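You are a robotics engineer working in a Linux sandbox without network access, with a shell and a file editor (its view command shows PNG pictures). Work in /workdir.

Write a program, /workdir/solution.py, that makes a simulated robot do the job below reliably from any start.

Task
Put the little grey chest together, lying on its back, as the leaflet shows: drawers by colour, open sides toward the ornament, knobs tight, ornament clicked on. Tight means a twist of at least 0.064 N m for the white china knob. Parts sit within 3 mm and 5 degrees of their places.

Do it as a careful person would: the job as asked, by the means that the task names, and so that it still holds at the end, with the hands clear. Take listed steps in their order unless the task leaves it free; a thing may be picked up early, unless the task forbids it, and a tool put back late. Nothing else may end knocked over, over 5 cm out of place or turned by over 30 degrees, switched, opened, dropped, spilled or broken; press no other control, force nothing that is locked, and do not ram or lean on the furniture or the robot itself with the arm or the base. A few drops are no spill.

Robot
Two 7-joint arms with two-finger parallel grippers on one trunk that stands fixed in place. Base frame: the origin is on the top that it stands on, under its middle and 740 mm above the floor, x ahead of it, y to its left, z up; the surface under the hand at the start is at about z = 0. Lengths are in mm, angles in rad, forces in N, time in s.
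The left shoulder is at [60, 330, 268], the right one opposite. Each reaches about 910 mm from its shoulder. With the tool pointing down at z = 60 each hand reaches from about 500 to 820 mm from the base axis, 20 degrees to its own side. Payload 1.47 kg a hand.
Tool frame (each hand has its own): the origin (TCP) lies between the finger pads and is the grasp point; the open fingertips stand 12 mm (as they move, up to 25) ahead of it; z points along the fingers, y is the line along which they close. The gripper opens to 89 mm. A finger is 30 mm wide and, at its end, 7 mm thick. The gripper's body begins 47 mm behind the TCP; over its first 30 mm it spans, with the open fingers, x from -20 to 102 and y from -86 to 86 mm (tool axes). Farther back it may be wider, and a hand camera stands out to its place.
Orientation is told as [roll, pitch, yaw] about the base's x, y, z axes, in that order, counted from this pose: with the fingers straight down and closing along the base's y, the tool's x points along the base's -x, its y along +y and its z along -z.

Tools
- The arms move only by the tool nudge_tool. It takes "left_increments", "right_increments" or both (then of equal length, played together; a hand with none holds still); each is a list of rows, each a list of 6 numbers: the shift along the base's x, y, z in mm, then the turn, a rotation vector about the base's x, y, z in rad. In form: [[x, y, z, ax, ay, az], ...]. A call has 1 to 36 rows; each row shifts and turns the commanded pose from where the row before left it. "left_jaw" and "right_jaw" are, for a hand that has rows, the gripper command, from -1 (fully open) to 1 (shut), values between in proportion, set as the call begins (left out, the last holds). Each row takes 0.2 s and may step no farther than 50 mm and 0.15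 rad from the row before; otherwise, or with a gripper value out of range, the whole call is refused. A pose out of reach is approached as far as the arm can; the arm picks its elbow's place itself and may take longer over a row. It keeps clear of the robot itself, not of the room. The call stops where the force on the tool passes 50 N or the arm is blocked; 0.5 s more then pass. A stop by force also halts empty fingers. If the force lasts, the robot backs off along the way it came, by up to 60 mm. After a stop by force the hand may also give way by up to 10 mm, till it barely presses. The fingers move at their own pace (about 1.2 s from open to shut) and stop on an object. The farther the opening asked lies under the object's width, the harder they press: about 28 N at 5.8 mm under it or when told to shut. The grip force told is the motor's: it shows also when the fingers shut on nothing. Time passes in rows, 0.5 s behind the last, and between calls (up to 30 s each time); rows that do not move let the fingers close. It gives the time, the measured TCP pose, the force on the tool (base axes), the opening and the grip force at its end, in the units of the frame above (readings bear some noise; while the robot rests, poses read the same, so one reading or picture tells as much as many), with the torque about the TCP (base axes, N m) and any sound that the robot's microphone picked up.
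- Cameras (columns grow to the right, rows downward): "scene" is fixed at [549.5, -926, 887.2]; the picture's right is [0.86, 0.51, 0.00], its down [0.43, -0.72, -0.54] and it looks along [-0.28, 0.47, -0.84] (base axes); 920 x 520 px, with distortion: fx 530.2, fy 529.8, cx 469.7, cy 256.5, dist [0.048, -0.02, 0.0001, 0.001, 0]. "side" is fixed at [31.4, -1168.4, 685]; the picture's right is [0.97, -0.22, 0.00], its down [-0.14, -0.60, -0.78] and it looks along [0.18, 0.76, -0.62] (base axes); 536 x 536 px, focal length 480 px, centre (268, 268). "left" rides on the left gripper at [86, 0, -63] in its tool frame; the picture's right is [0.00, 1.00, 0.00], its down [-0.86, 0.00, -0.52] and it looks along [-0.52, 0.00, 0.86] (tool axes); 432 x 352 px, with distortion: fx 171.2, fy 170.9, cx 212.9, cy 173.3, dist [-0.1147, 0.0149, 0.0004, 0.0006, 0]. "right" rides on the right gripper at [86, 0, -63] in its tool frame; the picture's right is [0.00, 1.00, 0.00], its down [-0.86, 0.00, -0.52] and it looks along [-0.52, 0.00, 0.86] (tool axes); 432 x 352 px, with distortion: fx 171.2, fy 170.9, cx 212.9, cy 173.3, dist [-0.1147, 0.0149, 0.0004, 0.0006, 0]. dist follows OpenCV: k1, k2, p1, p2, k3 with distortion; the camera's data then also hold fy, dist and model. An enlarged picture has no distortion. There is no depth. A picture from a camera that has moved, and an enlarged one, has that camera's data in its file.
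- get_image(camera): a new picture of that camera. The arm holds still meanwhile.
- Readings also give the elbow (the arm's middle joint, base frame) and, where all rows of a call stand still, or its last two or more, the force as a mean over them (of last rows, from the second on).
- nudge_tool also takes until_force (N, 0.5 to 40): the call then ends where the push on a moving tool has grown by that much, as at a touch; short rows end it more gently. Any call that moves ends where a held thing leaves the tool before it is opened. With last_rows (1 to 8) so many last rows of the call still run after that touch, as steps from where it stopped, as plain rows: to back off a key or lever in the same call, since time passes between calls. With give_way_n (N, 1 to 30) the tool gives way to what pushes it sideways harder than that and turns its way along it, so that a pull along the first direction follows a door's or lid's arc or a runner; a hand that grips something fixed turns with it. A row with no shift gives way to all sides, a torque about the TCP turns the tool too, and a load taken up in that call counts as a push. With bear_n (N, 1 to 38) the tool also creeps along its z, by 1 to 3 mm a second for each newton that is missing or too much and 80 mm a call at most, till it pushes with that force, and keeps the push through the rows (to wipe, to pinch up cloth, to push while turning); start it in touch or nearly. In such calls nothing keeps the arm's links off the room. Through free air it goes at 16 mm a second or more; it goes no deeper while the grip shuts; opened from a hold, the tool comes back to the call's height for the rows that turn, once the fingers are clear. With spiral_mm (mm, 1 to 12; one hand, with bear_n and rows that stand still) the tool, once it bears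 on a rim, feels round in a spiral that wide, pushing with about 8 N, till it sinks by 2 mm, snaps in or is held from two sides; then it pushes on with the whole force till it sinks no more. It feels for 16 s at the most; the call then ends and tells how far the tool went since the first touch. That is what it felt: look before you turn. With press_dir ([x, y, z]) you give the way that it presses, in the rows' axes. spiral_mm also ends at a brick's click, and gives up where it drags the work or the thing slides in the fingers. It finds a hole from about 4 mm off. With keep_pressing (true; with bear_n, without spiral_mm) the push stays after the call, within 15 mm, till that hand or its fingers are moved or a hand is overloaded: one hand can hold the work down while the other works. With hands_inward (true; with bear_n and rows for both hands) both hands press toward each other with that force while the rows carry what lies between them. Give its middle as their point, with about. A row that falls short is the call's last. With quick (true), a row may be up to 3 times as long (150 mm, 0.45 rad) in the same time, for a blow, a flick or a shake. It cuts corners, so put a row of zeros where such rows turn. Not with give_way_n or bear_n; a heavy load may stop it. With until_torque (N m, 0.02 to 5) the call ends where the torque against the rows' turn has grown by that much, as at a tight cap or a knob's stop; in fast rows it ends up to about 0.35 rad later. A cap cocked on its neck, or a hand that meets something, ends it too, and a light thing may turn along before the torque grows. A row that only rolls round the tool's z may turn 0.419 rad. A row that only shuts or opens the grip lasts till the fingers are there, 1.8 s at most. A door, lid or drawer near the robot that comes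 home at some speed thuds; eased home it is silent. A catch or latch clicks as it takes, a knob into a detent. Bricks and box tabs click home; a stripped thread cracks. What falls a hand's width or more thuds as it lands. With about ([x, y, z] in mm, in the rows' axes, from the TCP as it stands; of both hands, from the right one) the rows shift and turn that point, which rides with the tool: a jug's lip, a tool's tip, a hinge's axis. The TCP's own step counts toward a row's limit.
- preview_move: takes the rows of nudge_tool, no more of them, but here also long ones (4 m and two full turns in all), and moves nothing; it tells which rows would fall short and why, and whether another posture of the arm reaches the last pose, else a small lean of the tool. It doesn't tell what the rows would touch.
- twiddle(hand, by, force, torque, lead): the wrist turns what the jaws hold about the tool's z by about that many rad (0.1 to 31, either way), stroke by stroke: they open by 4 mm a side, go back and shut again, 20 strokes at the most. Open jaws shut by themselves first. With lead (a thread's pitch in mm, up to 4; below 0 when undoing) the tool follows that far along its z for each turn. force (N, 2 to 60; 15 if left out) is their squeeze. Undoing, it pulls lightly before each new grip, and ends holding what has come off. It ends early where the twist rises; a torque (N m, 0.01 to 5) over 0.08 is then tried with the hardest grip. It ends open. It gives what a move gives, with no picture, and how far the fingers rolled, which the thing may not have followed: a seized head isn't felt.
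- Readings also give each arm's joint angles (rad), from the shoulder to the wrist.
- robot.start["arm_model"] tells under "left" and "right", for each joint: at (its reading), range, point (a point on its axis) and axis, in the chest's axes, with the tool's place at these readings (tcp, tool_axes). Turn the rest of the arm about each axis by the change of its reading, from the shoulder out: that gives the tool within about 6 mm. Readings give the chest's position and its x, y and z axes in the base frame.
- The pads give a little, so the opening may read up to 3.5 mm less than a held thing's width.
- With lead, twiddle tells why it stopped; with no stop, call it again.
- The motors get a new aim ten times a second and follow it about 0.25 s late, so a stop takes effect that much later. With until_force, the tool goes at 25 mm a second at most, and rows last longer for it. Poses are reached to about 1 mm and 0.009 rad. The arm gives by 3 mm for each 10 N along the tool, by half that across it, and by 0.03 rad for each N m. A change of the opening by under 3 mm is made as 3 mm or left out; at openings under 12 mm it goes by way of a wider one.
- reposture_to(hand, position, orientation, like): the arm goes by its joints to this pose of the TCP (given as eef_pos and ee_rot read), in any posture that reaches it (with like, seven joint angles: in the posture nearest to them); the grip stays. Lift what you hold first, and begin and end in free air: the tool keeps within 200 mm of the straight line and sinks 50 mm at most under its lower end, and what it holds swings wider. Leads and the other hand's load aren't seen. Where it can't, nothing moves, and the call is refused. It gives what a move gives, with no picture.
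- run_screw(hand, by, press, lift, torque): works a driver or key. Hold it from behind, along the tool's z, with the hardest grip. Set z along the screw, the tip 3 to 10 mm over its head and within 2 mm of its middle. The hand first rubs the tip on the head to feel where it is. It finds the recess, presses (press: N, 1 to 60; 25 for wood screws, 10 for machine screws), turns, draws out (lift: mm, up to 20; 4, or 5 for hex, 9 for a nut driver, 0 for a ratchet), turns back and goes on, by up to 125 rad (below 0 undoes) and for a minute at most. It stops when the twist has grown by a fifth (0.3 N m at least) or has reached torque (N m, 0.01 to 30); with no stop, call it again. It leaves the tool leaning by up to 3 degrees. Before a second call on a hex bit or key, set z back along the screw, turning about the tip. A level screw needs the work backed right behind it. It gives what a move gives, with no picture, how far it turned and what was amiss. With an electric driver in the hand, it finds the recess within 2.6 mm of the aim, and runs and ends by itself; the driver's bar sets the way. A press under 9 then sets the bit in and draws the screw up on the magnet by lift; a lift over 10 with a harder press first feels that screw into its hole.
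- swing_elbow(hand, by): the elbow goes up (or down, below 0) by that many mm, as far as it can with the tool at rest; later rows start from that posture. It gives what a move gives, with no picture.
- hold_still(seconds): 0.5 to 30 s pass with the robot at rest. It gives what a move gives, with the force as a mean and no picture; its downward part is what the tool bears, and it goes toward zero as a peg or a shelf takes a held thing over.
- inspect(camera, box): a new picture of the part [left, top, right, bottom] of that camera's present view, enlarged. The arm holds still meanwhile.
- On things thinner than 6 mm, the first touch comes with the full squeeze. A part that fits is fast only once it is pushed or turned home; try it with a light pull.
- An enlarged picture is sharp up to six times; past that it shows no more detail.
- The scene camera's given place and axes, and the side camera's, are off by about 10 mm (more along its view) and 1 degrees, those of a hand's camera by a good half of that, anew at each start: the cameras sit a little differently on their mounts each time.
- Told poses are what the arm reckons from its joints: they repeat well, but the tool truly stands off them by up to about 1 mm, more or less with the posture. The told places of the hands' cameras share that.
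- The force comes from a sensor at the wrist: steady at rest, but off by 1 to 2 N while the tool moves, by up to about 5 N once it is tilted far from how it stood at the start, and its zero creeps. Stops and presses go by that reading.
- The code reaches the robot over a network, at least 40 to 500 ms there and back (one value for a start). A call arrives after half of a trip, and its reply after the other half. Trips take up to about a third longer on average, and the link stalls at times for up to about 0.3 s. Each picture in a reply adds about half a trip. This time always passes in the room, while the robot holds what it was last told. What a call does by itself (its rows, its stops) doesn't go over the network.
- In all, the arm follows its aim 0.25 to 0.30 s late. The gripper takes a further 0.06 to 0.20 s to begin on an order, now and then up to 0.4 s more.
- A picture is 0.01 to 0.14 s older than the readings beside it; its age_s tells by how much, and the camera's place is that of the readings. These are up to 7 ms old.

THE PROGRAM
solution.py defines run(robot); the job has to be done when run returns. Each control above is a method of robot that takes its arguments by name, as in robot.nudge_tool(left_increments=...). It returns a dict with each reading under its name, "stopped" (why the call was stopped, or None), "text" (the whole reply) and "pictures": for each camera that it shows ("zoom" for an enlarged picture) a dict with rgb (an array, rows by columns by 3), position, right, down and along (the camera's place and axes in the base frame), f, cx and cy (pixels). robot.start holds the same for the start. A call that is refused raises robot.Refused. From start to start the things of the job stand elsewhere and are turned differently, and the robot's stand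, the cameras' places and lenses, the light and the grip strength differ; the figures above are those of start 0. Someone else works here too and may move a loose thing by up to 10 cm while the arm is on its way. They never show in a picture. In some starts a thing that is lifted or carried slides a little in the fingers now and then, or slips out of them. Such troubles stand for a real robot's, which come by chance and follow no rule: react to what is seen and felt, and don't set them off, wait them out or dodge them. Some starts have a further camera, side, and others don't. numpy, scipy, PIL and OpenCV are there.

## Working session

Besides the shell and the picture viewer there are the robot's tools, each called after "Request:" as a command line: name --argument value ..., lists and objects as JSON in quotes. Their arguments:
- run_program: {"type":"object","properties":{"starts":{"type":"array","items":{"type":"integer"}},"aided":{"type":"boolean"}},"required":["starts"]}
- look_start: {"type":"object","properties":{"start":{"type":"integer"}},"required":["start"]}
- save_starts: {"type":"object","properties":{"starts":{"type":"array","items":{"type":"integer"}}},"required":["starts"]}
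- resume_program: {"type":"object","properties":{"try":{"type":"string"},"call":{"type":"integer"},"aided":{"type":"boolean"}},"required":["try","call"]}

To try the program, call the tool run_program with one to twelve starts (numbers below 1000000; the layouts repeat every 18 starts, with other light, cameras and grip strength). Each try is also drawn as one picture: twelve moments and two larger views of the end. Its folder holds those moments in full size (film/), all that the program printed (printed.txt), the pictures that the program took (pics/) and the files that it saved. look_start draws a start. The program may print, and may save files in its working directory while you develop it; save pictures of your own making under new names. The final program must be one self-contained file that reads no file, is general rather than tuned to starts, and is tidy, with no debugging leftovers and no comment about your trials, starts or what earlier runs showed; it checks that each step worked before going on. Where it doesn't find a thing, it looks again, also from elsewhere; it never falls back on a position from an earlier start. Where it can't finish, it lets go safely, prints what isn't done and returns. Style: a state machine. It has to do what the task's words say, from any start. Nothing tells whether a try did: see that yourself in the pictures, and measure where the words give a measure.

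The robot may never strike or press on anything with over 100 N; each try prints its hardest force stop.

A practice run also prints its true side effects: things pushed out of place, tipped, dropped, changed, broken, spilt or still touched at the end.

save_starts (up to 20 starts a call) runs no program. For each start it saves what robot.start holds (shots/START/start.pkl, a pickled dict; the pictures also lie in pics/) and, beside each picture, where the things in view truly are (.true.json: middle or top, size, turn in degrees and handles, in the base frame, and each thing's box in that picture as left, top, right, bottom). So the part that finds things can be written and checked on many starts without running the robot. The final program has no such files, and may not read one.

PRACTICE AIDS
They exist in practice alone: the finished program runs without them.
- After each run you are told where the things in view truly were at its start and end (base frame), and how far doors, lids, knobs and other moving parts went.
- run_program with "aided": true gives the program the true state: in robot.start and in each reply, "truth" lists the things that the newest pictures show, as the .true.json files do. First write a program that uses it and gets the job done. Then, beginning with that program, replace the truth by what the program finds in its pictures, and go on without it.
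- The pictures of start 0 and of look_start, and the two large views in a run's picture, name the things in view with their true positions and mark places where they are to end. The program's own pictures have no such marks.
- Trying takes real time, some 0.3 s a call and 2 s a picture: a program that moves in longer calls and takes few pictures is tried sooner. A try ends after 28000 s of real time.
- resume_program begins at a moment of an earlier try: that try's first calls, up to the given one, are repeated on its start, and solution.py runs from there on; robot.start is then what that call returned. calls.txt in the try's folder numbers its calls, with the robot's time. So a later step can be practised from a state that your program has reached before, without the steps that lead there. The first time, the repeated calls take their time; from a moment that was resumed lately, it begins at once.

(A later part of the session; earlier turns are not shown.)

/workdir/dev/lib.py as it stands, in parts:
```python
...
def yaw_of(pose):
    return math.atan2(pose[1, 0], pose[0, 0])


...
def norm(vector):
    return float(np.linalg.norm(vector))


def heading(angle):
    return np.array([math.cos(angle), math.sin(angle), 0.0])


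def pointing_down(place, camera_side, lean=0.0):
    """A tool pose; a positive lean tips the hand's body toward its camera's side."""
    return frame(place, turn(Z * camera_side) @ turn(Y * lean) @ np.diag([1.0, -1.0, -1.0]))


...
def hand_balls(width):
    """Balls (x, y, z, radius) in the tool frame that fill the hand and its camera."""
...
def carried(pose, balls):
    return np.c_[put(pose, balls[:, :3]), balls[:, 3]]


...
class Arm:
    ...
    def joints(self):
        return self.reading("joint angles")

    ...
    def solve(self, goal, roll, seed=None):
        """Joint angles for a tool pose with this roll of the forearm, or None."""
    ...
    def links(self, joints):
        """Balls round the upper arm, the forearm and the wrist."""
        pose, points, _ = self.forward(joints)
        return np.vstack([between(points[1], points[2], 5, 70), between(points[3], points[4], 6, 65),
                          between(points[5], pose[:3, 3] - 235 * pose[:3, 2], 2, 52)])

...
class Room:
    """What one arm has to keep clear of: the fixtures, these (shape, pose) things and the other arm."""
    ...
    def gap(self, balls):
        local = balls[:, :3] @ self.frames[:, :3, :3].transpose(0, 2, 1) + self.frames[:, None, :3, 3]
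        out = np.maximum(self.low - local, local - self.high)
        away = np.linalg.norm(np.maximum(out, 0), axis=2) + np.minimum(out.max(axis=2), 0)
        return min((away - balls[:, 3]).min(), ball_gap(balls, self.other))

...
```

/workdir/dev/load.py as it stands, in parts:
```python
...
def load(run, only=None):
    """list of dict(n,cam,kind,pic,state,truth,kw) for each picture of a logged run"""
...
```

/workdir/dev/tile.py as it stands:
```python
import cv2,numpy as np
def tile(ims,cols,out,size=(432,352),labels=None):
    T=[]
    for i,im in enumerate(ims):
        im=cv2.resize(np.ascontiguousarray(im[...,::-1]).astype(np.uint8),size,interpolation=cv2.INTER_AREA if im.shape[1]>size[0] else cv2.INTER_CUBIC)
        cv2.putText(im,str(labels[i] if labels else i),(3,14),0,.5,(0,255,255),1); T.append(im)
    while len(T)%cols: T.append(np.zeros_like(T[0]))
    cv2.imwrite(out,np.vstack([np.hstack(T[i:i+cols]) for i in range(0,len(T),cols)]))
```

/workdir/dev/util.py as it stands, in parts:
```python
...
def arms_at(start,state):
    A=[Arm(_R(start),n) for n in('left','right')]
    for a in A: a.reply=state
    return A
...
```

```bash
cd /workdir/dev && cat > t16.py <<'EOF'
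from util import *
import collections
np.set_printoptions(suppress=True,linewidth=220,precision=1)
out=pickle.load(open('bound.pkl','rb'))
def pair(A,B):
    d=np.linalg.norm(A[:,None,:3]-B[None,:,:3],axis=2)-A[:,None,3]-B[None,:,3]
    i,j=np.unravel_index(d.argmin(),d.shape); return d[i,j],i,j
for o in out:
    A={a.name:a for a in arms_at(o['start'],o['st'])}; a=A[o['h']]; b=[x for x in A.values() if x is not a][0]
    T=o['T']; hand=carried(T,hand_balls(89)); L=a.links(o['q']); OL=b.links(o['qo'])
    if 'body' in o['why'] and o['h']=='right':
        R=Room(a,b,o['qo'],[]); R.other=np.array([[9e3,9e3,9e3,0]])
        r=[pair(hand,b.column),pair(hand,a.column),pair(L[9:],a.column),pair(hand,L[:5]),(R.gap(hand),0,0),(R.gap(L),0,0)]
        k=int(np.argmin([x[0] for x in r]))
        tilt=np.arccos(min(1,-T[2,2]))
        print(o['n'],T[:3,3].round().astype(int),'y%.1f t%.1f'%(yaw_of(T),tilt),'r%.0f'%norm((T[:3,3]-a.base)[:2]),['oc','c','Lc','up','mast','Lmast'][k],round(r[k][0]),int(r[k][1]),int(r[k][2]), o['q'][[1,3,4,5]] if k in(1,2,3) else '')
EOF
OMP_NUM_THREADS=1 python t16.py | head -180
```

```text
22 [187 223  25] y0.9 t0.0 r567 oc 29 20 2 
23 [195 216  25] y2.4 t0.0 r562 oc 18 0 2 
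24 [186 224  25] y-2.5 t0.0 r568 oc 31 36 2 
33 [102 221  25] y-0.6 t0.0 r553 oc 15 3 3 
34 [109 203  25] y0.9 t0.0 r535 oc 14 20 2 
35 [117 182  25] y2.4 t0.0 r515 oc 17 0 2 
36 [114 191  25] y-2.5 t0.0 r524 oc 17 36 2 
59 [155 250  25] y-0.6 t0.0 r588 oc 22 3 3 
60 [186 224  25] y0.9 t0.0 r568 oc 28 20 2 
61 [194 217  25] y2.4 t0.0 r563 oc 17 0 2 
62 [186 224  25] y-2.5 t0.0 r568 oc 31 36 2 
64 [178 231 110] y0.9 t0.0 r573 oc 17 20 4 
66 [175 233 110] y-2.5 t0.0 r574 oc 17 36 4 
72 [109 203  25] y0.9 t0.0 r535 oc 14 20 2 
73 [117 183  25] y2.4 t0.0 r516 oc 16 0 2 
74 [113 193  25] y-2.5 t0.0 r526 oc 15 36 2 
83 [ 55 -57  25] y-0.3 t0.0 r273 mast -13 0 0 
84 [ 75 -77  25] y1.2 t0.0 r253 mast -10 0 0 
85 [ 83 -85  25] y2.7 t0.0 r246 mast -13 0 0 
86 [ 160 -165   78] y-2.2 t0.0 r193 Lc 4 0 6 [-1.   3.1  0.8  1. ]
87 [ 41 -42 110] y-0.3 t0.0 r288 mast -8 0 0 
88 [ 55 -57 110] y1.2 t0.0 r273 mast -6 0 0 
89 [ 74 -76 110] y2.7 t0.0 r254 mast -1 0 0 
90 [ 64 -66 110] y-2.2 t0.0 r264 mast -7 0 0 
91 [ 16 -16 240] y-0.3 t0.0 r317 mast -2 0 0 
92 [ 43 -44 240] y1.2 t0.0 r286 mast -13 0 0 
93 [ 56 -57 240] y2.7 t0.0 r273 mast -19 0 0 
94 [ 40 -41 240] y-2.2 t0.0 r290 mast -10 0 0 
95 [75  0 25] y-0.3 t0.0 r330 mast -25 0 0 
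96 [111   0  25] y1.2 t0.0 r334 mast -29 0 0 
97 [108   0  25] y2.7 t0.0 r334 mast -16 0 0 
98 [102   0  25] y-2.2 t0.0 r333 mast -15 0 0 
99 [ 53   0 110] y-0.3 t0.0 r330 mast 8 0 0 
100 [ 78   0 110] y1.2 t0.0 r331 mast -8 0 0 
101 [ 37   0 110] y2.7 t0.0 r331 mast -8 0 0 
102 [ 75   0 110] y-2.2 t0.0 r330 mast -8 0 0 
103 [ 20   0 240] y-0.3 t0.0 r332 mast 2 0 0 
104 [ 39   0 240] y1.2 t0.0 r331 mast -15 0 0 
105 [  4   0 240] y2.7 t0.0 r335 mast -13 0 0 
106 [ 27   0 240] y-2.2 t0.0 r332 mast -3 0 0 
107 [74 76 25] y-0.3 t0.0 r406 mast -31 0 0 
108 [51 52 25] y1.2 t0.0 r383 mast -14 0 0 
109 [77 80 25] y2.7 t0.0 r410 mast -30 0 0 
110 [91 94 25] y-2.2 t0.0 r425 mast -29 0 0 
111 [ 53  55 110] y-0.3 t0.0 r385 mast -8 0 0 
112 [ 27  28 110] y1.2 t0.0 r360 mast -15 0 0 
113 [ 59  61 110] y2.7 t0.0 r391 mast -8 0 0 
114 [ 63  65 110] y-2.2 t0.0 r395 mast -11 0 0 
115 [ 13  14 240] y-0.3 t0.0 r347 mast -4 0 0 
116 [ 17  18 240] y1.2 t0.0 r351 mast 0 0 0 
117 [  7   7 240] y2.7 t0.0 r341 mast -11 0 0 
118 [ 14  14 240] y-2.2 t0.0 r347 mast -4 0 0 
120 [ 246 -330   25] y-1.5 t0.0 r186 Lc -25 0 6 [-0.6  3.2  0.5  0.5]
121 [ 203 -330   25] y-1.5 t0.3 r143 Lc 5 0 6 [-0.5  3.1  0.3  0.8]
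122 [ 197 -330   25] y-1.5 t0.6 r137 c 38 21 1 [-0.2  2.9  0.1  0.9]
123 [ 190 -330   25] y-1.5 t0.8 r130 c 35 21 1 [ 0.1  2.8 -0.   1.1]
124 [ 245 -330   25] y-0.0 t0.0 r185 Lc -30 0 6 [-0.6  3.2 -0.   0.5]
126 [ 141 -330   25] y-0.0 t0.6 r81 Lc 5 0 6 [-0.4  3.1 -0.   1. ]
127 [ 141 -330   25] y-0.0 t0.8 r81 c 27 21 0 [-0.   2.9 -0.   1.1]
128 [ 256 -330   25] y1.5 t0.0 r196 Lc -15 0 6 [-0.5  3.2 -0.5  0.5]
129 [ 203 -330   25] y1.5 t0.3 r143 Lc 6 0 6 [-0.5  3.1 -0.3  0.8]
130 [ 197 -330   25] y1.5 t0.5 r137 c 38 5 1 [-0.2  2.9 -0.1  0.9]
131 [ 190 -330   25] y1.5 t0.8 r130 c 35 5 1 [0.1 2.8 0.  1.1]
132 [ 256 -330   25] y2.9 t0.0 r196 Lc -3 0 6 [-0.6  3.1 -0.9  0.6]
133 [ 209 -330   25] y2.9 t0.3 r149 Lc 16 0 6 [-0.5  3.1 -0.5  0.8]
134 [ 179 -330   25] y2.9 t0.6 r119 c 14 0 3 [-0.3  3.  -0.3  1. ]
135 [ 158 -330   25] y2.8 t0.8 r98 c 18 0 3 [0.  2.9 0.  1.1]
136 [ 220 -330   80] y-1.5 t0.0 r160 Lc -34 0 6 [-1.2  3.3  0.4  1.1]
137 [ 198 -330   80] y-1.5 t0.3 r138 Lc 16 0 6 [-0.8  3.1  0.2  1.1]
138 [ 186 -330   80] y-1.5 t0.6 r126 c 25 21 2 [-0.5  2.9  0.1  1.2]
139 [ 178 -330   80] y-1.5 t0.8 r118 c 23 21 2 [-0.2  2.8  0.   1.3]
142 [ 148 -330   80] y-0.0 t0.6 r88 Lc 23 0 6 [-0.6  3.1 -0.   1.3]
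143 [ 146 -330   80] y-0.0 t0.8 r86 c 33 21 1 [-0.3  2.9 -0.   1.3]
144 [ 220 -330   80] y1.5 t0.0 r160 Lc -34 0 6 [-1.2  3.3 -0.4  1.1]
145 [ 198 -330   80] y1.5 t0.3 r138 Lc 16 0 6 [-0.8  3.1 -0.2  1.1]
146 [ 186 -330   80] y1.5 t0.5 r126 c 25 5 2 [-0.5  2.9 -0.1  1.2]
147 [ 178 -330   80] y1.5 t0.8 r118 c 23 5 2 [-0.2  2.8 -0.   1.3]
148 [ 238 -330   80] y2.9 t0.0 r178 Lc -11 0 6 [-1.1  3.2 -0.7  1.1]
149 [ 207 -330   80] y2.9 t0.3 r147 c 17 0 4 [-0.8  3.  -0.5  1.2]
150 [ 177 -330   80] y2.9 t0.6 r117 c 10 0 4 [-0.6  3.  -0.3  1.3]
151 [ 157 -330   80] y2.8 t0.8 r97 c 17 0 4 [-0.3  2.9 -0.1  1.3]
152 [ 216 -330  125] y-1.5 t0.0 r156 Lc -7 0 6 [-1.3  3.2  0.3  1.3]
153 [ 191 -330  125] y-1.5 t0.3 r131 up 17 36 0 [-1.   3.   0.2  1.4]
154 [ 186 -330  125] y-1.5 t0.6 r126 c 25 21 3 [-0.6  2.9  0.1  1.4]
155 [ 178 -330  125] y-1.5 t0.8 r118 c 23 21 3 [-0.3  2.7  0.1  1.5]
156 [ 188 -330  125] y-0.0 t0.0 r128 Lc -23 0 6 [-1.6  3.2 -0.   1.5]
157 [ 153 -330  125] y-0.0 t0.3 r93 Lc 8 0 6 [-1.2  3.1 -0.   1.5]
158 [ 137 -330  125] y-0.0 t0.6 r77 up 24 3 0 [-0.9  3.  -0.   1.5]
159 [ 137 -330  125] y-0.0 t0.8 r77 c 25 21 3 [-0.5  2.9 -0.   1.5]
160 [ 217 -330  125] y1.5 t0.0 r157 Lc -6 0 6 [-1.3  3.2 -0.3  1.3]
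161 [ 191 -330  125] y1.5 t0.3 r131 up 17 20 0 [-1.   3.  -0.2  1.4]
162 [ 186 -330  125] y1.5 t0.5 r126 c 25 5 3 [-0.6  2.9 -0.1  1.4]
163 [ 178 -330  125] y1.5 t0.8 r118 c 23 5 3 [-0.3  2.7 -0.1  1.5]
164 [ 234 -330  125] y2.9 t0.0 r174 Lc 11 0 6 [-1.3  3.1 -0.6  1.3]
165 [ 203 -330  125] y2.9 t0.3 r143 up 9 0 0 [-1.   3.  -0.4  1.4]
166 [ 180 -330  125] y2.9 t0.6 r120 up 4 0 0 [-0.7  2.9 -0.3  1.5]
167 [ 149 -330  125] y2.8 t0.8 r89 up -2 0 0 [-0.5  2.8 -0.2  1.5]
170 [ 195 -330   25] y2.3 t0.0 r135 c 24 20 2 [-0.2  2.9  2.8 -0.4]
171 [ 188 -330   25] y2.3 t0.3 r128 c 32 13 0 [ 0.4  2.7  3.6 -0.6]
172 [ 188 -330   25] y2.2 t0.6 r128 c 36 13 0 [-0.6  2.5  2.7 -0.8]
174 [ 205 -330   25] y-2.5 t0.0 r145 c 19 0 2 [-0.2  2.9  2.6 -0.4]
175 [ 179 -330   25] y-2.5 t0.3 r119 c 17 0 2 [-0.4  2.8  2.5 -0.7]
176 [ 180 -330   25] y-2.4 t0.6 r120 c 35 29 0 [-0.7  2.6  2.5 -0.9]
178 [ 204 -330   25] y-1.0 t0.0 r144 Lc 19 0 6 [-0.9  3.1  1.9 -0.9]
179 [ 193 -330   25] y-1.0 t0.3 r133 c 33 21 0 [-1.1  2.8  2.  -1.1]
180 [ 192 -330   25] y-1.1 t0.6 r132 c 36 21 1 [-1.2  2.6  2.1 -1.3]
182 [ 191 -330   25] y0.4 t0.0 r131 Lc -3 0 6 [-1.5  3.1  1.6 -1.5]
183 [ 166 -330   25] y0.4 t0.3 r106 c 29 5 0 [-1.7  3.   1.8 -1.7]
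184 [ 167 -330   25] y0.5 t0.6 r107 c 32 5 0 [-1.9  2.8  1.9 -1.9]
186 [ 190 -330   80] y2.3 t0.0 r130 up 13 4 0 [-0.5  2.9  2.7 -0.7]
187 [ 191 -330   80] y2.3 t0.3 r131 c 36 13 2 [ 0.2  2.7  3.3 -0.8]
188 [ 180 -330   80] y2.2 t0.6 r120 c 26 13 2 [-0.4  2.6  2.9 -1. ]
190 [ 198 -330   80] y-2.5 t0.0 r138 c 13 0 3 [-0.6  2.9  2.5 -0.7]
191 [ 182 -330   80] y-2.5 t0.3 r122 c 21 0 4 [-0.4  2.7  2.7 -0.9]
192 [ 178 -330   80] y-2.4 t0.6 r118 c 32 29 2 [-0.6  2.6  2.7 -1. ]
194 [ 195 -330   80] y-1.0 t0.0 r135 c 16 36 3 [-1.   3.   2.2 -1.1]
195 [ 195 -330   80] y-1.0 t0.3 r135 c 36 21 2 [-1.1  2.8  2.3 -1.2]
196 [ 182 -330   80] y-1.1 t0.6 r122 c 24 21 2 [-1.2  2.7  2.3 -1.4]
198 [ 191 -330   80] y0.4 t0.0 r131 Lc 10 0 6 [-1.6  3.1  2.  -1.6]
199 [ 169 -330   80] y0.4 t0.3 r109 c 34 5 1 [-1.7  3.   2.1 -1.7]
200 [ 169 -330   80] y0.5 t0.6 r109 c 34 5 2 [-1.8  2.8  2.2 -1.8]
202 [ 182 -330  125] y2.3 t0.0 r122 up 5 3 0 [-0.7  2.9  2.8 -0.9]
203 [ 180 -330  125] y2.3 t0.3 r120 c 25 13 3 [ 0.4  2.7  3.4 -1. ]
204 [ 178 -330  125] y2.2 t0.6 r118 c 24 13 3 [-0.2  2.5  3.  -1.1]
206 [ 183 -330  125] y-2.5 t0.0 r123 c 2 0 4 [-0.8  2.9  2.6 -1. ]
207 [ 167 -330  125] y-2.5 t0.3 r107 up 7 0 0 [-0.6  2.8  2.7 -1. ]
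208 [ 166 -330  125] y-2.4 t0.6 r106 up 18 0 0 [-0.5  2.6  2.8 -1.1]
210 [ 190 -330  125] y-1.0 t0.0 r130 c 11 36 4 [-1.1  3.   2.4 -1.2]
211 [ 184 -330  125] y-1.0 t0.3 r124 c 25 21 3 [-1.1  2.8  2.4 -1.3]
212 [ 182 -330  125] y-1.1 t0.6 r122 c 24 21 3 [-1.1  2.6  2.5 -1.4]
214 [ 183 -330  125] y0.4 t0.0 r123 up 6 3 0 [-1.5  3.   2.3 -1.6]
215 [ 154 -330  125] y0.4 t0.3 r94 up 10 3 1 [-1.6  2.9  2.4 -1.7]
216 [ 153 -330  125] y0.5 t0.6 r93 c 20 5 3 [-1.7  2.8  2.4 -1.8]
222 [ 213 -330   25] y1.0 t0.0 r153 Lc 29 0 6 [-0.9  3.  -1.9 -0.9]
223 [ 193 -330   25] y1.0 t0.3 r133 c 33 5 0 [-1.   2.8 -2.  -1.1]
224 [ 192 -330   25] y1.1 t0.6 r132 c 36 5 1 [-1.2  2.6 -2.1 -1.3]
226 [ 215 -330   25] y2.5 t0.0 r155 c 28 0 2 [-0.2  2.9 -2.6 -0.4]
227 [ 179 -330   25] y2.5 t0.3 r119 c 17 0 2 [-0.4  2.8 -2.5 -0.7]
228 [ 180 -330   25] y2.4 t0.6 r120 c 35 13 0 [-0.7  2.6 -2.5 -0.9]
230 [ 237 -330   25] y-2.3 t0.0 r177 c 63 0 2 [ 0.   2.8 -3.2 -0.4]
231 [ 188 -330   25] y-2.3 t0.3 r128 c 32 29 0 [ 0.4  2.7 -3.6 -0.6]
232 [ 188 -330   25] y-2.2 t0.5 r128 c 36 29 0 [-0.6  2.5 -2.7 -0.8]
234 [ 212 -330   25] y-0.9 t0.0 r152 c 37 36 2 [-0.1  2.8 -3.  -0.4]
235 [ 191 -330   25] y-0.9 t0.3 r131 c 33 21 0 [ 0.3  2.7 -3.5 -0.6]
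236 [ 190 -330   25] y-1.0 t0.6 r130 c 37 21 0 [ 0.7  2.5 -3.8 -0.9]
238 [ 225 -330   80] y1.0 t0.0 r165 c 44 20 3 [-1.   2.9 -2.1 -1.1]
239 [ 195 -330   80] y1.0 t0.3 r135 c 36 5 2 [-1.   2.8 -2.3 -1.2]
240 [ 180 -330   80] y1.1 t0.6 r120 c 22 5 2 [-1.2  2.7 -2.3 -1.3]
242 [ 201 -330   80] y2.5 t0.0 r141 c 16 0 3 [-0.6  2.9 -2.6 -0.7]
243 [ 184 -330   80] y2.5 t0.3 r124 c 23 0 4 [-0.4  2.7 -2.7 -0.9]
244 [ 178 -330   80] y2.4 t0.6 r118 c 32 13 2 [-0.6  2.6 -2.7 -1. ]
246 [ 204 -330   80] y-2.3 t0.0 r144 up 27 4 0 [-0.4  2.9 -2.7 -0.7]
247 [ 191 -330   80] y-2.3 t0.3 r131 c 36 29 2 [ 0.2  2.7 -3.3 -0.8]
248 [ 180 -330   80] y-2.2 t0.5 r120 c 26 29 2 [-0.4  2.6 -2.9 -1. ]
250 [ 192 -330   80] y-0.9 t0.0 r132 up 15 4 0 [-0.4  2.9 -2.9 -0.6]
251 [ 192 -330   80] y-0.9 t0.3 r132 c 36 21 2 [-0.   2.7 -3.1 -0.8]
252 [ 180 -330   80] y-1.0 t0.6 r120 c 25 21 2 [ 0.6  2.6 -3.6 -1. ]
254 [ 203 -330  125] y1.0 t0.0 r143 c 23 20 4 [-1.1  2.9 -2.3 -1.2]
255 [ 204 -330  125] y1.0 t0.3 r144 up 43 20 0 [-1.1  2.7 -2.4 -1.3]
256 [ 180 -330  125] y1.1 t0.6 r120 c 22 5 3 [-1.1  2.6 -2.5 -1.4]
258 [ 236 -330  125] y2.5 t0.0 r176 c 46 0 4 [-0.6  2.7 -2.6 -0.9]
259 [ 215 -330  125] y2.5 t0.3 r155 up 43 0 0 [-0.5  2.6 -2.7 -1. ]
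260 [ 175 -330  125] y2.4 t0.6 r115 up 25 0 0 [-0.5  2.6 -2.8 -1.1]
262 [ 213 -330  125] y-2.3 t0.0 r153 up 36 3 0 [-0.5  2.8 -2.8 -0.9]
263 [ 204 -330  125] y-2.3 t0.3 r144 c 48 29 3 [ 0.3  2.6 -3.4 -1. ]
264 [ 175 -330  125] y-2.2 t0.5 r115 c 21 29 3 [-0.1  2.6 -3.1 -1.1]
266 [ 225 -330  125] y-0.9 t0.0 r165 up 47 3 0 [-0.4  2.7 -2.9 -0.8]
267 [ 182 -330  125] y-0.9 t0.3 r122 c 25 21 3 [-0.3  2.7 -2.9 -1. ]
268 [ 179 -330  125] y-1.0 t0.6 r119 c 24 21 3 [ 0.5  2.6 -3.5 -1.1]
```

```bash
cd /workdir/dev && cat > t16.py <<'EOF'
from util import *
import collections
np.set_printoptions(suppress=True,linewidth=220,precision=1)
out=pickle.load(open('bound.pkl','rb'))
def pair(A,B):
    d=np.linalg.norm(A[:,None,:3]-B[None,:,:3],axis=2)-A[:,None,3]-B[None,:,3]
    i,j=np.unravel_index(d.argmin(),d.shape); return d[i,j],i,j
tab=collections.defaultdict(list)
for o in out:
    A={a.name:a for a in arms_at(o['start'],o['st'])}; a=A[o['h']]
    T=o['T']; hand=carried(T,hand_balls(89))
    if o['n']>=119 and o['k']==2:
        tilt=np.arccos(min(1,-T[2,2]))
        tab[o['h'],round(a.joints[4],1),round(tilt*4)/4].append('%.0f/%.0f%s'%(norm((T[:3,3]-a.base)[:2]),pair(hand,a.column)[0],'' if 'body' in o['why'] else 'j'))
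for k in sorted(tab): print(k,' '.join(tab[k]))
print(a.axes.round(2),a.points.round(0)); a=A['right']; print(a.axes.round(2),a.points.round(0))
for r in (380,450,500,560):
    print(r,a.solve(pointing_down(a.base+r*heading(2.3*a.side)+330*Z,2.3*a.side),0.0).round(2))
EOF
OMP_NUM_THREADS=1 python t16.py | head -180; cd ..; grep -n "!!!" runs/018*/notes.txt | cut -c1-220 | head -40
```

```text
('left', -2.7, 0.0) 177/62 155/28 160/40 182/80 144/32 133/9 165/44 178/76 153/40 134/10 165/44 190/88
('left', -2.7, 0.25) 128/32 120/18 133/33 106/29 131/36 124/23 135/36 123/46 144/48 155/49 144/44 156/77
('left', -2.7, 0.5) 128/36 120/34 132/36 107/32 120/26 119/32 120/22 110/35 115/21 115/28 120/22 119/42
('left', -0.0, 0.0) 183/46 196/94 186/49 207/52 161/24 154/52j 161/24 194/39 157/20 128/27 157/20 174/19
('left', -0.0, 0.25) 144/30 105/37j 144/30 155/25 139/27 111/43j 139/27 147/17 132/20 93/25 131/19 138/8
('left', -0.0, 0.5) 137/38 81/27 137/38 122/17 127/26 88/34 127/26 117/10 126/25 77/26 127/26 107/1
('left', -0.0, 0.75) 130/35 82/28 130/35 98/18 119/24 88/35 119/24 98/18 119/24 77/25 118/23 82/2
('left', 2.7, 0.0) 144/24 145/19 136/25 137/23 135/16 138/13 130/19 132/18 130/11 123/2 123/13 122/10
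('left', 2.7, 0.25) 135/35 120/18 130/34 131/33 136/37 123/22 131/36 134/37 126/26 109/10 120/25 120/23
('left', 2.7, 0.5) 133/37 120/35 128/36 131/38 122/24 118/32 120/26 120/25 122/24 107/21 118/24 119/24
('right', -2.7, 0.0) 153/33 155/28 177/63 152/37 165/44 141/16 144/32 132/18 143/23 176/46 153/40 165/49
('right', -2.7, 0.25) 133/33 119/17 128/32 131/33 135/36 124/23 131/36 132/36 144/44 155/49 144/48 122/25
('right', -2.7, 0.5) 132/36 120/35 128/36 130/37 120/22 118/32 120/26 120/25 120/22 115/28 115/21 119/24
('right', -0.0, 0.0) 186/49 185/83 196/59 196/41 160/23 154/52j 160/23 178/23 156/19 128/27 157/20 174/19
('right', -0.0, 0.25) 143/29 102/34j 143/29 149/19 138/26 111/43j 138/26 147/17 131/19 93/25 131/19 143/13
('right', -0.0, 0.5) 137/38 81/27 137/38 119/14 126/25 88/34 126/25 117/10 126/25 77/26 126/25 120/13
('right', -0.0, 0.75) 130/35 81/27 130/35 98/18 118/23 86/33 118/23 97/17 118/23 77/25 118/23 89/9
('right', 2.7, 0.0) 135/24 145/19 144/24 131/29 130/19 138/13 135/16 131/29 122/13 123/2 130/11 123/22
('right', 2.7, 0.25) 128/32 119/17 133/33 106/29 131/36 122/21 135/36 109/34 120/25 107/9 124/25 94/21
('right', 2.7, 0.5) 128/36 120/35 132/36 107/32 120/26 118/32 122/24 109/34 118/24 106/20 122/24 93/20
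[[ 0.   0.  -1. ]
 [-0.7  0.7  0. ]
 [ 0.2  0.2 -1. ]
 [-0.4  0.9  0.1]
 [-0.8 -0.4  0.3]
 [-0.4  0.9  0. ]
 [-0.  -0.   1. ]] [[ 60. 330. 268.]
 [ 60. 330. 268.]
 [  6. 278. 551.]
 [ 54. 296. 564.]
 [375. 430. 516.]
 [375. 430. 516.]
 [444. 461. 419.]]
[[ 0.   0.   1. ]
 [-0.7  0.7  0. ]
 [ 0.   0.   1. ]
 [-0.7  0.7  0. ]
 [ 0.7  0.7 -0.1]
 [-0.7  0.7  0. ]
 [ 0.   0.  -1. ]] [[  60. -330.  268.]
 [  60. -330.  268.]
 [  71. -320.  561.]
 [ 106. -281.  558.]
 [ 339.  -23.  606.]
 [ 339.  -23.  606.]
 [ 390.   33.  509.]]
380 [-2.3 -0.3 -0.   2.1  0.   1.4  0. ]
450 [-2.3 -0.1 -0.   1.9  0.   1.4  0. ]
500 [-2.3  0.1  0.   1.7  0.   1.4  0. ]
560 [-2.3  0.3  0.   1.4  0.   1.5  0. ]
runs/018_start38/notes.txt:133:!!! carry: the left arm finds no way across
runs/018_start42/notes.txt:52:!!! check: the top of the long divider is 37 mm off its level
runs/018_start42/notes.txt:55:!!! finish: the right hand fell short: out of reach
runs/018_start46/notes.txt:206:!!! pick: left hand would fall short: row 1, 2 (row 1: the arm would meet the other arm; short by 83.0 mm and 0.0 rad; no clear posture reaches the last pose from here; it does with the too
runs/018_start46/notes.txt:211:!!! pick: left hand would fall short: row 1, 2 (row 1: the arm would meet the other arm; short by 84.0 mm and 0.0 rad; no clear posture reaches the last pose from here; it does with the too
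runs/018_start46/notes.txt:216:!!! pick: left hand would fall short: row 1, 2 (row 1: the arm would meet the other arm; short by 39.0 mm and 0.0 rad; no clear posture reaches the last pose from here; it does with the too
runs/018_start46/notes.txt:221:!!! pick: left hand would fall short: row 1, 2 (row 1: the arm would meet the other arm; short by 57.0 mm and 0.0 rad; no clear posture reaches the last pose from here; it does with the too
runs/018_start53/notes.txt:130:!!! pick: the right arm finds no way across
runs/018_start53/notes.txt:135:!!! pick: left hand would fall short: row 2 (row 2: the arm would meet the robot's body; short by 32.0 mm and 0.0 rad; no clear posture reaches the last pose from here; it does with the too
runs/018_start53/notes.txt:140:!!! pick: left hand would fall short: row 2 (row 2: the arm would meet the robot's body; short by 32.0 mm and 0.0 rad; no clear posture reaches the last pose from here; it does with the too
runs/018_start53/notes.txt:148:!!! pick: the right arm finds no way across
```

```bash
cd /workdir; sed -n 120,150p runs/018_start53/notes.txt | cut -c1-400; sed -n 125,136p runs/018_start38/notes.txt | cut -c1-300; cat dev/calls.py dev/tr.py
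```

```text
   first True [ 0.3 -0.7 -3.7  0.1 -0.6  1.4] [-0.6 -0.2 -0.8] [ 0.02 -0.11  0.01]
   down [  0.2  -0.2 -50.    0.1  -0.6   1.4] [-0.6 -0.1 -0.5] [ 0.01 -0.12  0.01] False
[528s n250 c250 r586] CHECK purple drawer
   press None -0.15 [-0.4 -0.1  0.3] []
[536s n253 c253 r591] NEXT purple drawer
[536s n253 c253 r591] PICK blue drawer
   errand right [ 1.25  0.57  0.    1.23  0.    1.35 -0.07] 14 28 False
   refused it found no way there; nothing moved
   refused it found no way there; nothing moved
   refused it found no way there; nothing moved
!!! pick: the right arm finds no way across
[555s n264 c261 r605] RECOVER blue drawer
[555s n264 c261 r605] NEXT blue drawer
[555s n264 c261 r605] PICK blue drawer
   errand left [ 1.59 -0.7  -0.79  2.42  2.65 -1.29 -0.74] 12 28 False
!!! pick: left hand would fall short: row 2 (row 2: the arm would meet the robot's body; short by 32.0 mm and 0.0 rad; no clear posture reaches the last pose from here; it does with the tool turned by [0.07, 0.262, 0.0] rad about the base axes)
[569s n270 c267 r615] RECOVER blue drawer
[569s n270 c267 r615] NEXT blue drawer
[569s n270 c267 r615] PICK blue drawer
   errand left [ 1.59 -0.7  -0.79  2.42  2.65 -1.29  2.4 ] 12 28 False
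!!! pick: left hand would fall short: row 2 (row 2: the arm would meet the robot's body; short by 32.0 mm and 0.0 rad; no clear posture reaches the last pose from here; it does with the tool turned by [-0.14, 0.227, 0.0] rad about the base axes)
[575s n273 c270 r620] RECOVER blue drawer
[575s n273 c270 r620] NEXT blue drawer
[575s n273 c270 r620] PICK blue drawer
   errand right [ 0.91  0.62  0.52  1.22 -0.3   1.38  0.09] -3 28 False
   refused it found no way there; nothing moved
   refused it found no way there; nothing moved
   refused it found no way there; nothing moved
!!! pick: the right arm finds no way across
[591s n283 c277 r630] RECOVER blue drawer
[591s n283 c277 r630] FINISH blue drawer
[421s n237 c234 r500] PICK pink drawer
   errand left [-0.2  -0.22  0.    2.24  0.    1.12  1.89] 24 15 False
   seen 0.87 78 [ 0.575 -0.205  0.09  -0.001 -0.001 -0.003]
   grip 56.2 0.95 [0.25 0.03 0.04] [-0.3  0.2  0. ]
[446s n251 c248 r522] CARRY pink drawer
   refused it found no way there; nothing moved
   refused it found no way there; nothing moved
   refused it found no way there; nothing moved
!!! carry: the left arm finds no way across
[450s n256 c250 r529] RECOVER pink drawer
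[450s n256 c250 r529] FINISH pink drawer
   refused it found no way there; nothing moved
import sys,json,numpy as np
np.set_printoptions(suppress=True,linewidth=200,precision=3)
run,a,b=sys.argv[1],int(sys.argv[2]),int(sys.argv[3])
for l in open(f'/workdir/runs/{run}/log.jsonl'):
    d=json.loads(l); r=d['reply']; k=d['kw']
    if not a<=d['n']<=b: continue
    h=k.get('hand') or ('left' if 'left_increments' in k else 'right')
    s=f"{d['n']} {d['name'][:7]} {h[0]} "
    if d['name']=='reposture_to': s+=f"to {np.round(k['position'])} like {np.round(k['like'],2)} "
    elif h+'_increments' in k: R=np.array(k[h+'_increments']); s+=f"{len(R)}r {R.sum(0)[:3].round(2)}{(R.sum(0)[3:]*1e3).round().astype(int)} "+' '.join(f'{x}={round(v,2) if isinstance(v,float) else v}' for x,v in k.items() if 'incr' not in x)+' '
    else: s+=str(k)+' '
    if 'refused' in r: s+='REFUSED '+r['refused']
    if h+'_eef_pos' in r and d['name']!='preview_move':
        s+=f"-> t{r['clock']} {r[h+'_eef_pos']} {r[h+'_ee_rot']} F{r[h+'_force']} T{r[h+'_ft_torque']} w{r[h+'_width']}"
        if len(sys.argv)>4: s+=f" q{np.round(r[h+'_joint angles'],2)}"
        extra=[x for x in r['text'].split('\n') if not x.startswith(('left_','right_','clock','chest','truth'))]
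        s+=' '+' | '.join(extra)[:260]
    elif d['name']=='preview_move': s+=r['text'][:200]
    print(s)
import sys,json
run,word=sys.argv[1:3]; last=None; st=None
a,b=(int(sys.argv[3]),int(sys.argv[4])) if len(sys.argv)>3 else (0,99999)
for l in open(f'/workdir/runs/{run}/log.jsonl'):
    d=json.loads(l); r=d['reply']
    if 'clock' in r and 'left_eef_pos' in r: st=r
    if not a<=d['n']<=b: continue
    t=[(x['centre'],x['yaw'],x['tilt'],x['foot_top_z']) for x in r.get('truth') or [] if word in x['name']]
    if t and t!=last: print(d['n'],d['name'],st['clock'],t,st[d['kw'].get('camera','left').replace('scene','left')+'_eef_pos']); last=t
```

```bash
cd /workdir; python dev/calls.py 018_start53 264 270 q | cut -c1-420; python dev/calls.py 018_start38 249 256 q | cut -c1-330; python dev/calls.py 018_start42 60 125 | cut -c1-260
```

```text
264 repostu r to [260. 266. 240.] like [ 1.25  0.57  0.    1.23  0.    1.35 -0.07] REFUSED it found no way there; nothing moved
265 nudge_t l 1r [0. 0. 0.][0 0 0] left_jaw=-0.62 -> t557.7 [10.3, 706.9, 329.7] [0.0, -0.004, -1.44] F[-0.3, -0.4, -0.1] T[0.06, -0.07, 0.01] w72.5 q[-1.64 -0.33 -0.05  2.08 -0.02  1.39  0.02] left joints allow a turn about the tool's z of: [4.189, -3.142]
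266 repostu r to [ 406. -410.  336.] like [-0.24 -0.42  0.01  2.14  0.01  1.42 -0.04] -> t560.4 [406.0, -410.5, 334.8] [-0.002, -0.001, 2.95] F[0.4, 0.4, 0.2] T[-0.07, 0.04, -0.01] w72.5 q[-0.23 -0.42  0.    2.14  0.    1.42 -0.04] 
267 repostu r to [  11. -707.  330.] like [-1.7  -0.34 -0.    2.09  0.    1.39  0.  ] -> t563.1 [10.6, -706.3, 329.7] [-0.005, 0.0, 1.442] F[0.2, 0.4, 0.2] T[-0.06, 0.04, -0.01] w72.5 q[-1.65 -0.34 -0.04  2.09 -0.01  1.39  0.01] 
268 repostu l to [489. 630. 506.] like [-0.03 -0.51 -0.42  2.25  1.32  0.05 -0.36] -> t566.0 [488.3, 630.0, 505.8] [1.355, 0.393, -1.353] F[-1.1, 1.3, -2.2] T[0.05, -0.36, -0.24] w72.5 q[-0.01 -0.52 -0.43  2.25  1.33  0.04 -0.38] 
269 repostu l to [260. 266. 240.] like [ 1.59 -0.7  -0.79  2.42  2.65 -1.29 -0.74] -> t568.9 [259.2, 266.2, 240.1] [0.0, 0.002, -1.825] F[-0.5, -0.2, -0.1] T[0.02, -0.09, 0.01] w72.5 q[ 1.56 -0.68 -0.77  2.42  2.66 -1.28 -0.76] 
270 preview l 2r [ -55.4    17.75 -162.  ][0 0 1]  left hand would fall short: row 2 (row 2: the arm would meet the robot's body; short by 32.0 mm and 0.0 rad; no clear posture reaches the last pose from here; it does with the tool turned by [0.07, 0.
249 nudge_t l 1r [0. 0. 0.][0 0 0] left_jaw=1.0 -> t442.1 [457.1, 410.2, 78.0] [0.002, 0.0, -1.047] F[-0.3, 0.2, 0.0] T[-0.04, -0.02, 0.0] w56.2 q[-0.19  0.05 -0.01  2.47  0.    0.62  1.9 ] left joints allow a turn about the tool's z of: [4.887, -1.047]
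250 nudge_t l 7r [ 0.    0.   85.04][0 0 0]  -> t444.2 [456.7, 410.1, 162.8] [0.002, 0.0, -1.047] F[-0.4, 0.0, -0.5] T[0.0, -0.05, 0.0] w56.2 q[-0.18 -0.13 -0.01  2.39 -0.    0.88  1.9 ] left joints allow a turn about the tool's z of: [5.061, -1.222]
251 nudge_t l 4r [-0.83  0.36 77.03][0 0 0]  -> t445.7 [455.8, 409.9, 240.0] [0.003, 0.0, -1.047] F[-0.4, 0.1, -0.6] T[-0.01, -0.05, 0.0] w56.2 q[-0.19 -0.23 -0.01  2.25 -0.    1.12  1.9 ] left joints allow a turn about the tool's z of: [5.061, -1.222]
252 repostu l to [383. 395. 340.] like [-0.19 -0.5  -0.01  2.19 -0.    1.45  1.9 ] -> t447.0 [383.3, 394.3, 340.1] [0.003, 0.0, -1.047] F[-0.6, -0.1, -0.2] T[0.02, -0.07, 0.0] w56.2 q[-0.19 -0.51 -0.    2.2  -0.    1.45  1.9 ] 
253 repostu l to [546. 207. 512.] like [ 0.8  -0.6  -0.39  2.31  1.32  0.08  0.81] -> t449.6 [546.0, 206.8, 512.3] [1.33, -0.784, -1.988] F[-0.1, 0.1, -0.6] T[0.0, 0.0, -0.01] w56.2 q[ 0.78 -0.6  -0.38  2.31  1.36  0.09  0.78] 
254 repostu l to [243. 227. 240.] like [ 1.79 -0.7  -0.79  2.42  2.65 -1.29 -0.28] REFUSED it found no way there; nothing moved
255 repostu l to [380. 249. 340.] like [ 1.88 -1.96 -0.51  3.01  1.36 -1.35  0.23] REFUSED it found no way there; nothing moved
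256 repostu l to [278. 207. 340.] like [ 2.02 -0.66 -0.87  2.04  2.65 -1.57 -0.3 ] REFUSED it found no way there; nothing moved
60 nudge_t r 5r [  0.88  -0.65 -53.06][0 0 1] until_force=15 -> t126.9 [466.9, -664.5, 115.3] [0.0, 0.0, 1.66] F[-0.1, -0.2, 0.4] T[0.02, -0.03, 0.0] w23.8 right joints allow a turn about the tool's z of: [2.443, -4.538]
61 nudge_t r 9r [ -0.33  -0.12 -32.02][0 0 1] until_force=6 -> t129.3 [466.4, -664.6, 83.3] [0.0, 0.0, 1.66] F[-0.4, -0.8, 0.6] T[0.12, -0.06, 0.01] w23.8 right joints allow a turn about the tool's z of: [2.967, -4.538]
62 nudge_t r 1r [0. 0. 0.][0 0 0] right_jaw=1.0 -> t130.7 [466.4, -664.6, 83.2] [0.0, 0.0, 1.661] F[-0.6, -0.3, 0.5] T[0.05, -0.09, 0.01] w5.9 right joints allow a turn about the tool's z of: [2.967, -4.538]
63 nudge_t r 7r [ 0.    0.   85.04][0 0 0]  -> t132.8 [466.1, -664.5, 167.8] [0.0, 0.0, 1.661] F[-0.7, -0.2, 0.0] T[0.02, -0.1, 0.0] w5.9 right joints allow a turn about the tool's z of: [2.269, -4.014]
64 nudge_t r 3r [-1.03  0.3  71.91][0 0 0]  -> t134.0 [465.8, -664.0, 238.9] [0.002, 0.0, 1.663] F[-1.0, -0.3, -0.5] T[0.04, -0.15, -0.01] w5.9 right joints allow a turn about the tool's z of: [2.269, -3.84]
65 repostu r to [ 320. -400.  240.] like [-0.26 -0.73  0.    2.62  0.    1.25 -0.17] -> t135.9 [320.2, -399.7, 240.0] [-0.003, 0.002, 3.047] F[-0.4, -0.2, -0.5] T[0.02, -0.06, 0.01] w5.9 
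66 preview r 2r [  0.05  -0.16 -93.76][-1  0  0]  every row is in reach
67 get_ima r {'camera': 'right'} 
68 nudge_t r 7r [ -2.82   0.85 -80.99][  1 -20  -1] until_force=10 -> t140.0 [317.8, -399.2, 158.8] [0.003, 0.018, 3.048] F[-0.3, -0.2, -0.1] T[0.02, -0.06, 0.01] w5.9 right joints allow a turn about the tool's z of: [4.189, -3.84]
69 get_ima r {'camera': 'right'} 
70 inspect r {'camera': 'right', 'box': [104, 1, 292, 155]} 
71 inspect r {'camera': 'right', 'box': [104, 155, 292, 308]} 
72 nudge_t r 1r [-0.88  0.28 -9.12][-7 43  5] until_force=10 -> t141.5 [317.0, -398.7, 149.8] [0.005, -0.021, 3.054] F[-0.1, 0.3, 0.0] T[-0.04, -0.02, -0.01] w5.9 right joints allow a turn about the tool's z of: [4.189, -3.84]
73 get_ima r {'camera': 'right'} 
74 inspect r {'camera': 'right', 'box': [103, 0, 296, 157]} 
75 inspect r {'camera': 'right', 'box': [103, 157, 296, 313]} 
76 nudge_t r 2r [-0.13  0.03 -5.49][ -2 -25  -4]  -> t143.3 [316.7, -399.4, 146.0] [0.009, -0.003, 3.044] F[-0.1, -0.1, 2.7] T[0.19, 0.15, -0.07] w5.9 right joints allow a turn about the tool's z of: [4.189, -3.84]
77 nudge_t r 1r [-0.    0.26 -0.68][ 0 -1  1]  -> t144.1 [317.0, -399.4, 145.5] [0.009, -0.007, 3.046] F[-0.2, 0.1, 4.1] T[0.13, 0.28, -0.05] w5.9 right joints allow a turn about the tool's z of: [4.189, -3.84]
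78 nudge_t r 1r [-0.12  0.26 -0.48][ 0 -2  0]  -> t144.9 [317.2, -398.4, 145.4] [0.012, -0.005, 3.047] F[0.2, -1.2, 4.1] T[0.08, 0.23, 0.04] w5.9 right joints allow a turn about the tool's z of: [4.189, -3.84]
79 nudge_t r 12r [ 0.    0.   -6.94][0 0 0] until_force=3 -> t147.9 [317.3, -398.8, 141.3] [0.01, 0.004, 3.047] F[-0.2, -0.3, 0.1] T[0.05, -0.03, 0.0] w5.9 right joints allow a turn about the tool's z of: [4.189, -3.84] | stopped in row 12 (right hand): the fo
80 nudge_t r 2r [0.   0.   7.51][0 0 0]  -> t148.9 [316.2, -398.4, 148.6] [0.01, 0.004, 3.047] F[-0.6, -0.3, -0.5] T[0.04, -0.1, 0.0] w5.9 right joints allow a turn about the tool's z of: [4.189, -3.84]
81 get_ima r {'camera': 'right'} 
82 nudge_t r 1r [-0.31  0.2   1.01][  0 -21   1] until_force=10 -> t149.9 [316.2, -398.6, 149.6] [0.005, 0.023, 3.047] F[-0.7, -0.4, -0.1] T[0.06, -0.1, 0.01] w5.9 right joints allow a turn about the tool's z of: [4.189, -3.84]
83 get_ima r {'camera': 'right'} 
84 inspect r {'camera': 'right', 'box': [102, 0, 297, 159]} 
85 inspect r {'camera': 'right', 'box': [102, 159, 297, 319]} 
86 nudge_t r 2r [-0.78 -0.11 -6.96][ -3 -38   1]  -> t151.5 [315.9, -398.7, 144.6] [0.005, 0.052, 3.045] F[-0.6, -0.7, 3.7] T[0.19, 0.34, -0.02] w5.9 right joints allow a turn about the tool's z of: [4.189, -3.84]
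87 nudge_t r 1r [-0.11  0.04 -0.75][-1 -2  1]  -> t152.3 [315.7, -398.4, 144.6] [0.007, 0.061, 3.052] F[-0.1, 0.1, 4.4] T[0.22, 0.29, -0.08] w5.9 right joints allow a turn about the tool's z of: [4.189, -3.84]
88 nudge_t r 13r [ 0.    0.   -7.25][0 0 0] until_force=3 -> t155.5 [317.2, -399.3, 137.6] [0.009, 0.066, 3.053] F[2.0, 0.1, 5.3] T[0.19, 0.22, -0.08] w5.9 right joints allow a turn about the tool's z of: [4.189, -3.84]
89 nudge_t r 19r [  0.     0.   -37.79][0 0 0] until_force=8 -> t159.9 [318.9, -399.5, 106.6] [0.013, 0.075, 3.054] F[-0.8, -0.6, 1.0] T[0.09, -0.13, 0.02] w5.9 right joints allow a turn about the tool's z of: [4.014, -3.665] | stopped in row 19 (right hand): 
90 nudge_t r 17r [0. 0. 0.][0 0 0] bear_n=6 -> t164.0 [320.6, -399.6, 106.4] [0.012, 0.08, 3.058] F[0.9, -0.7, 5.5] T[0.08, -0.09, 0.08] w5.9 right joints allow a turn about the tool's z of: [4.014, -3.665]
91 nudge_t r 9r [ 0.   0.  40.7][0 0 0]  -> t166.4 [319.4, -399.3, 144.2] [0.01, 0.07, 3.056] F[-0.3, -0.8, -0.1] T[0.1, -0.06, 0.01] w5.9 right joints allow a turn about the tool's z of: [4.189, -3.84]
92 get_ima r {'camera': 'right'} 
93 nudge_t r 2r [-6.01  0.81 10.37][ -1 -47  -6] until_force=10 -> t167.7 [313.1, -398.7, 153.8] [0.011, 0.119, 3.046] F[-0.4, -0.2, -0.2] T[0.03, -0.06, 0.01] w5.9 right joints allow a turn about the tool's z of: [4.189, -3.84]
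94 get_ima r {'camera': 'right'} 
95 inspect r {'camera': 'right', 'box': [103, 0, 301, 161]} 
96 inspect r {'camera': 'right', 'box': [103, 161, 301, 322]} 
97 get_ima r {'camera': 'right'} 
98 nudge_t r 2r [-0.77 -0.24 -2.61][ -10 -121    5] until_force=10 -> t169.4 [312.2, -398.8, 151.9] [0.005, 0.243, 3.055] F[0.0, -0.4, -0.4] T[0.05, -0.02, 0.01] w5.9 right joints allow a turn about the tool's z of: [4.014, -3.665]
99 get_ima r {'camera': 'right'} 
100 inspect r {'camera': 'right', 'box': [101, 8, 305, 175]} 
101 inspect r {'camera': 'right', 'box': [101, 175, 305, 341]} 
102 get_ima r {'camera': 'right'} 
103 nudge_t r 1r [ 0.46 -0.14  0.08][ -8 -84   3] until_force=10 -> t170.9 [313.0, -399.1, 151.6] [0.005, 0.325, 3.054] F[-0.1, -0.8, -0.2] T[0.11, -0.01, 0.04] w5.9 right joints allow a turn about the tool's z of: [3.491, -3.665]
104 get_ima r {'camera': 'right'} 
105 inspect r {'camera': 'right', 'box': [103, 21, 305, 186]} 
106 inspect r {'camera': 'right', 'box': [103, 186, 305, 351]} 
107 nudge_t r 2r [ 0.14 -0.69 -4.46][-1 -5  0]  -> t172.5 [312.5, -399.9, 147.8] [0.007, 0.331, 3.054] F[0.1, -0.6, -0.2] T[0.07, 0.01, 0.03] w5.9 right joints allow a turn about the tool's z of: [3.142, -3.665]
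108 nudge_t r 1r [ 0.22  0.08 -0.21][0 0 1]  -> t173.3 [313.1, -398.8, 147.4] [0.007, 0.331, 3.056] F[-0.6, -0.5, -0.3] T[0.07, -0.09, 0.03] w5.9 right joints allow a turn about the tool's z of: [3.142, -3.665]
109 nudge_t r 1r [-0.02 -0.36 -0.05][0 0 0]  -> t174.2 [312.7, -400.0, 147.0] [0.007, 0.331, 3.054] F[-0.4, -0.7, -0.1] T[0.09, -0.06, 0.04] w5.9 right joints allow a turn about the tool's z of: [3.142, -3.665]
110 nudge_t r 1r [0.14 0.12 0.11][0 0 1]  -> t175.0 [312.7, -399.9, 147.0] [0.007, 0.331, 3.054] F[-0.4, -0.6, 0.1] T[0.08, -0.04, 0.04] w5.9 right joints allow a turn about the tool's z of: [3.142, -3.665]
111 nudge_t r 1r [0.14 0.08 0.11][0 0 1]  -> t175.8 [312.7, -399.9, 147.0] [0.007, 0.331, 3.054] F[-0.4, -0.6, -0.1] T[0.08, -0.06, 0.03] w5.9 right joints allow a turn about the tool's z of: [3.142, -3.665]
112 nudge_t r 11r [ 0.    0.   -6.39][0 0 0] until_force=3 -> t178.6 [312.9, -399.7, 141.2] [0.007, 0.331, 3.054] F[-0.1, -0.6, -0.3] T[0.08, -0.02, 0.03] w5.9 right joints allow a turn about the tool's z of: [2.967, -3.665]
113 nudge_t r 20r [  0.     0.   -39.43][0 0 0] until_force=8 -> t182.9 [314.9, -401.0, 110.5] [0.007, 0.327, 3.053] F[0.2, -0.4, 0.6] T[0.12, -0.02, 0.0] w5.9 right joints allow a turn about the tool's z of: [2.793, -3.665] | stopped in row 19 (right hand): t
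114 nudge_t r 17r [0. 0. 0.][0 0 0] bear_n=6 -> t186.9 [316.0, -400.1, 106.4] [0.009, 0.323, 3.06] F[0.3, 0.2, 4.5] T[0.16, 0.26, -0.02] w5.9 right joints allow a turn about the tool's z of: [2.793, -3.665]
115 nudge_t r 1r [0. 0. 0.][0 0 0] right_jaw=0.64 -> t188.8 [316.0, -399.9, 106.2] [0.009, 0.319, 3.061] F[-0.2, -0.8, 0.4] T[0.11, -0.04, 0.04] w15.8 right joints allow a turn about the tool's z of: [2.793, -3.665]
116 nudge_t r 3r [ 3.89 -1.5  24.11][0 0 0]  -> t190.0 [319.1, -400.6, 129.1] [0.01, 0.328, 3.062] F[-0.2, -0.7, 0.3] T[0.09, -0.03, 0.04] w15.8 right joints allow a turn about the tool's z of: [3.665, -3.665]
117 nudge_t r 1r [0. 0. 0.][0 0 0] right_jaw=1.0 -> t191.4 [319.2, -400.7, 129.1] [0.01, 0.33, 3.062] F[0.0, -0.9, 0.3] T[0.1, -0.04, 0.05] w5.9 right joints allow a turn about the tool's z of: [3.665, -3.665]
118 nudge_t r 27r [  0.     0.   -39.75][0 0 0] until_force=4 -> t192.6 [319.6, -400.8, 129.0] [0.01, 0.33, 3.062] F[-0.1, -0.7, 0.9] T[0.1, -0.08, 0.05] w5.9 right joints allow a turn about the tool's z of: [3.665, -3.665] | stopped in row 3 (right hand): the
119 nudge_t r 3r [ 0.29 -0.72 23.46][0 0 0]  -> t193.8 [319.2, -401.8, 153.0] [0.01, 0.33, 3.062] F[-0.3, -0.6, -0.2] T[0.07, -0.05, 0.02] w5.9 right joints allow a turn about the tool's z of: [3.84, -3.665]
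120 nudge_t r 1r [0. 0. 0.][0 0 0] right_jaw=1.0 -> t194.6 [319.2, -401.8, 152.7] [0.01, 0.328, 3.062] F[-0.5, -0.7, -0.2] T[0.08, -0.07, 0.03] w5.9 right joints allow a turn about the tool's z of: [3.84, -3.665]
121 nudge_t r 36r [  0.     0.   -53.87][0 0 0] until_force=4 -> t197.8 [318.9, -401.5, 135.3] [0.01, 0.328, 3.062] F[-0.3, -0.9, 0.2] T[0.11, 0.07, 0.03] w5.9 right joints allow a turn about the tool's z of: [3.665, -3.665] | stopped in row 13 (right hand): t
122 nudge_t r 10r [0. 0. 0.][0 0 0] bear_n=15 -> t200.5 [322.7, -403.0, 132.6] [0.01, 0.327, 3.062] F[-6.3, 0.1, 11.6] T[0.12, 0.27, 0.04] w5.9 right joints allow a turn about the tool's z of: [3.665, -3.665]
123 nudge_t r 8r [ 0.    0.   98.64][0 0 0]  -> t202.7 [322.1, -402.2, 225.3] [0.01, 0.33, 3.061] F[-0.1, -0.5, 0.0] T[0.06, -0.03, 0.02] w5.9 right joints allow a turn about the tool's z of: [4.189, -3.84]
```

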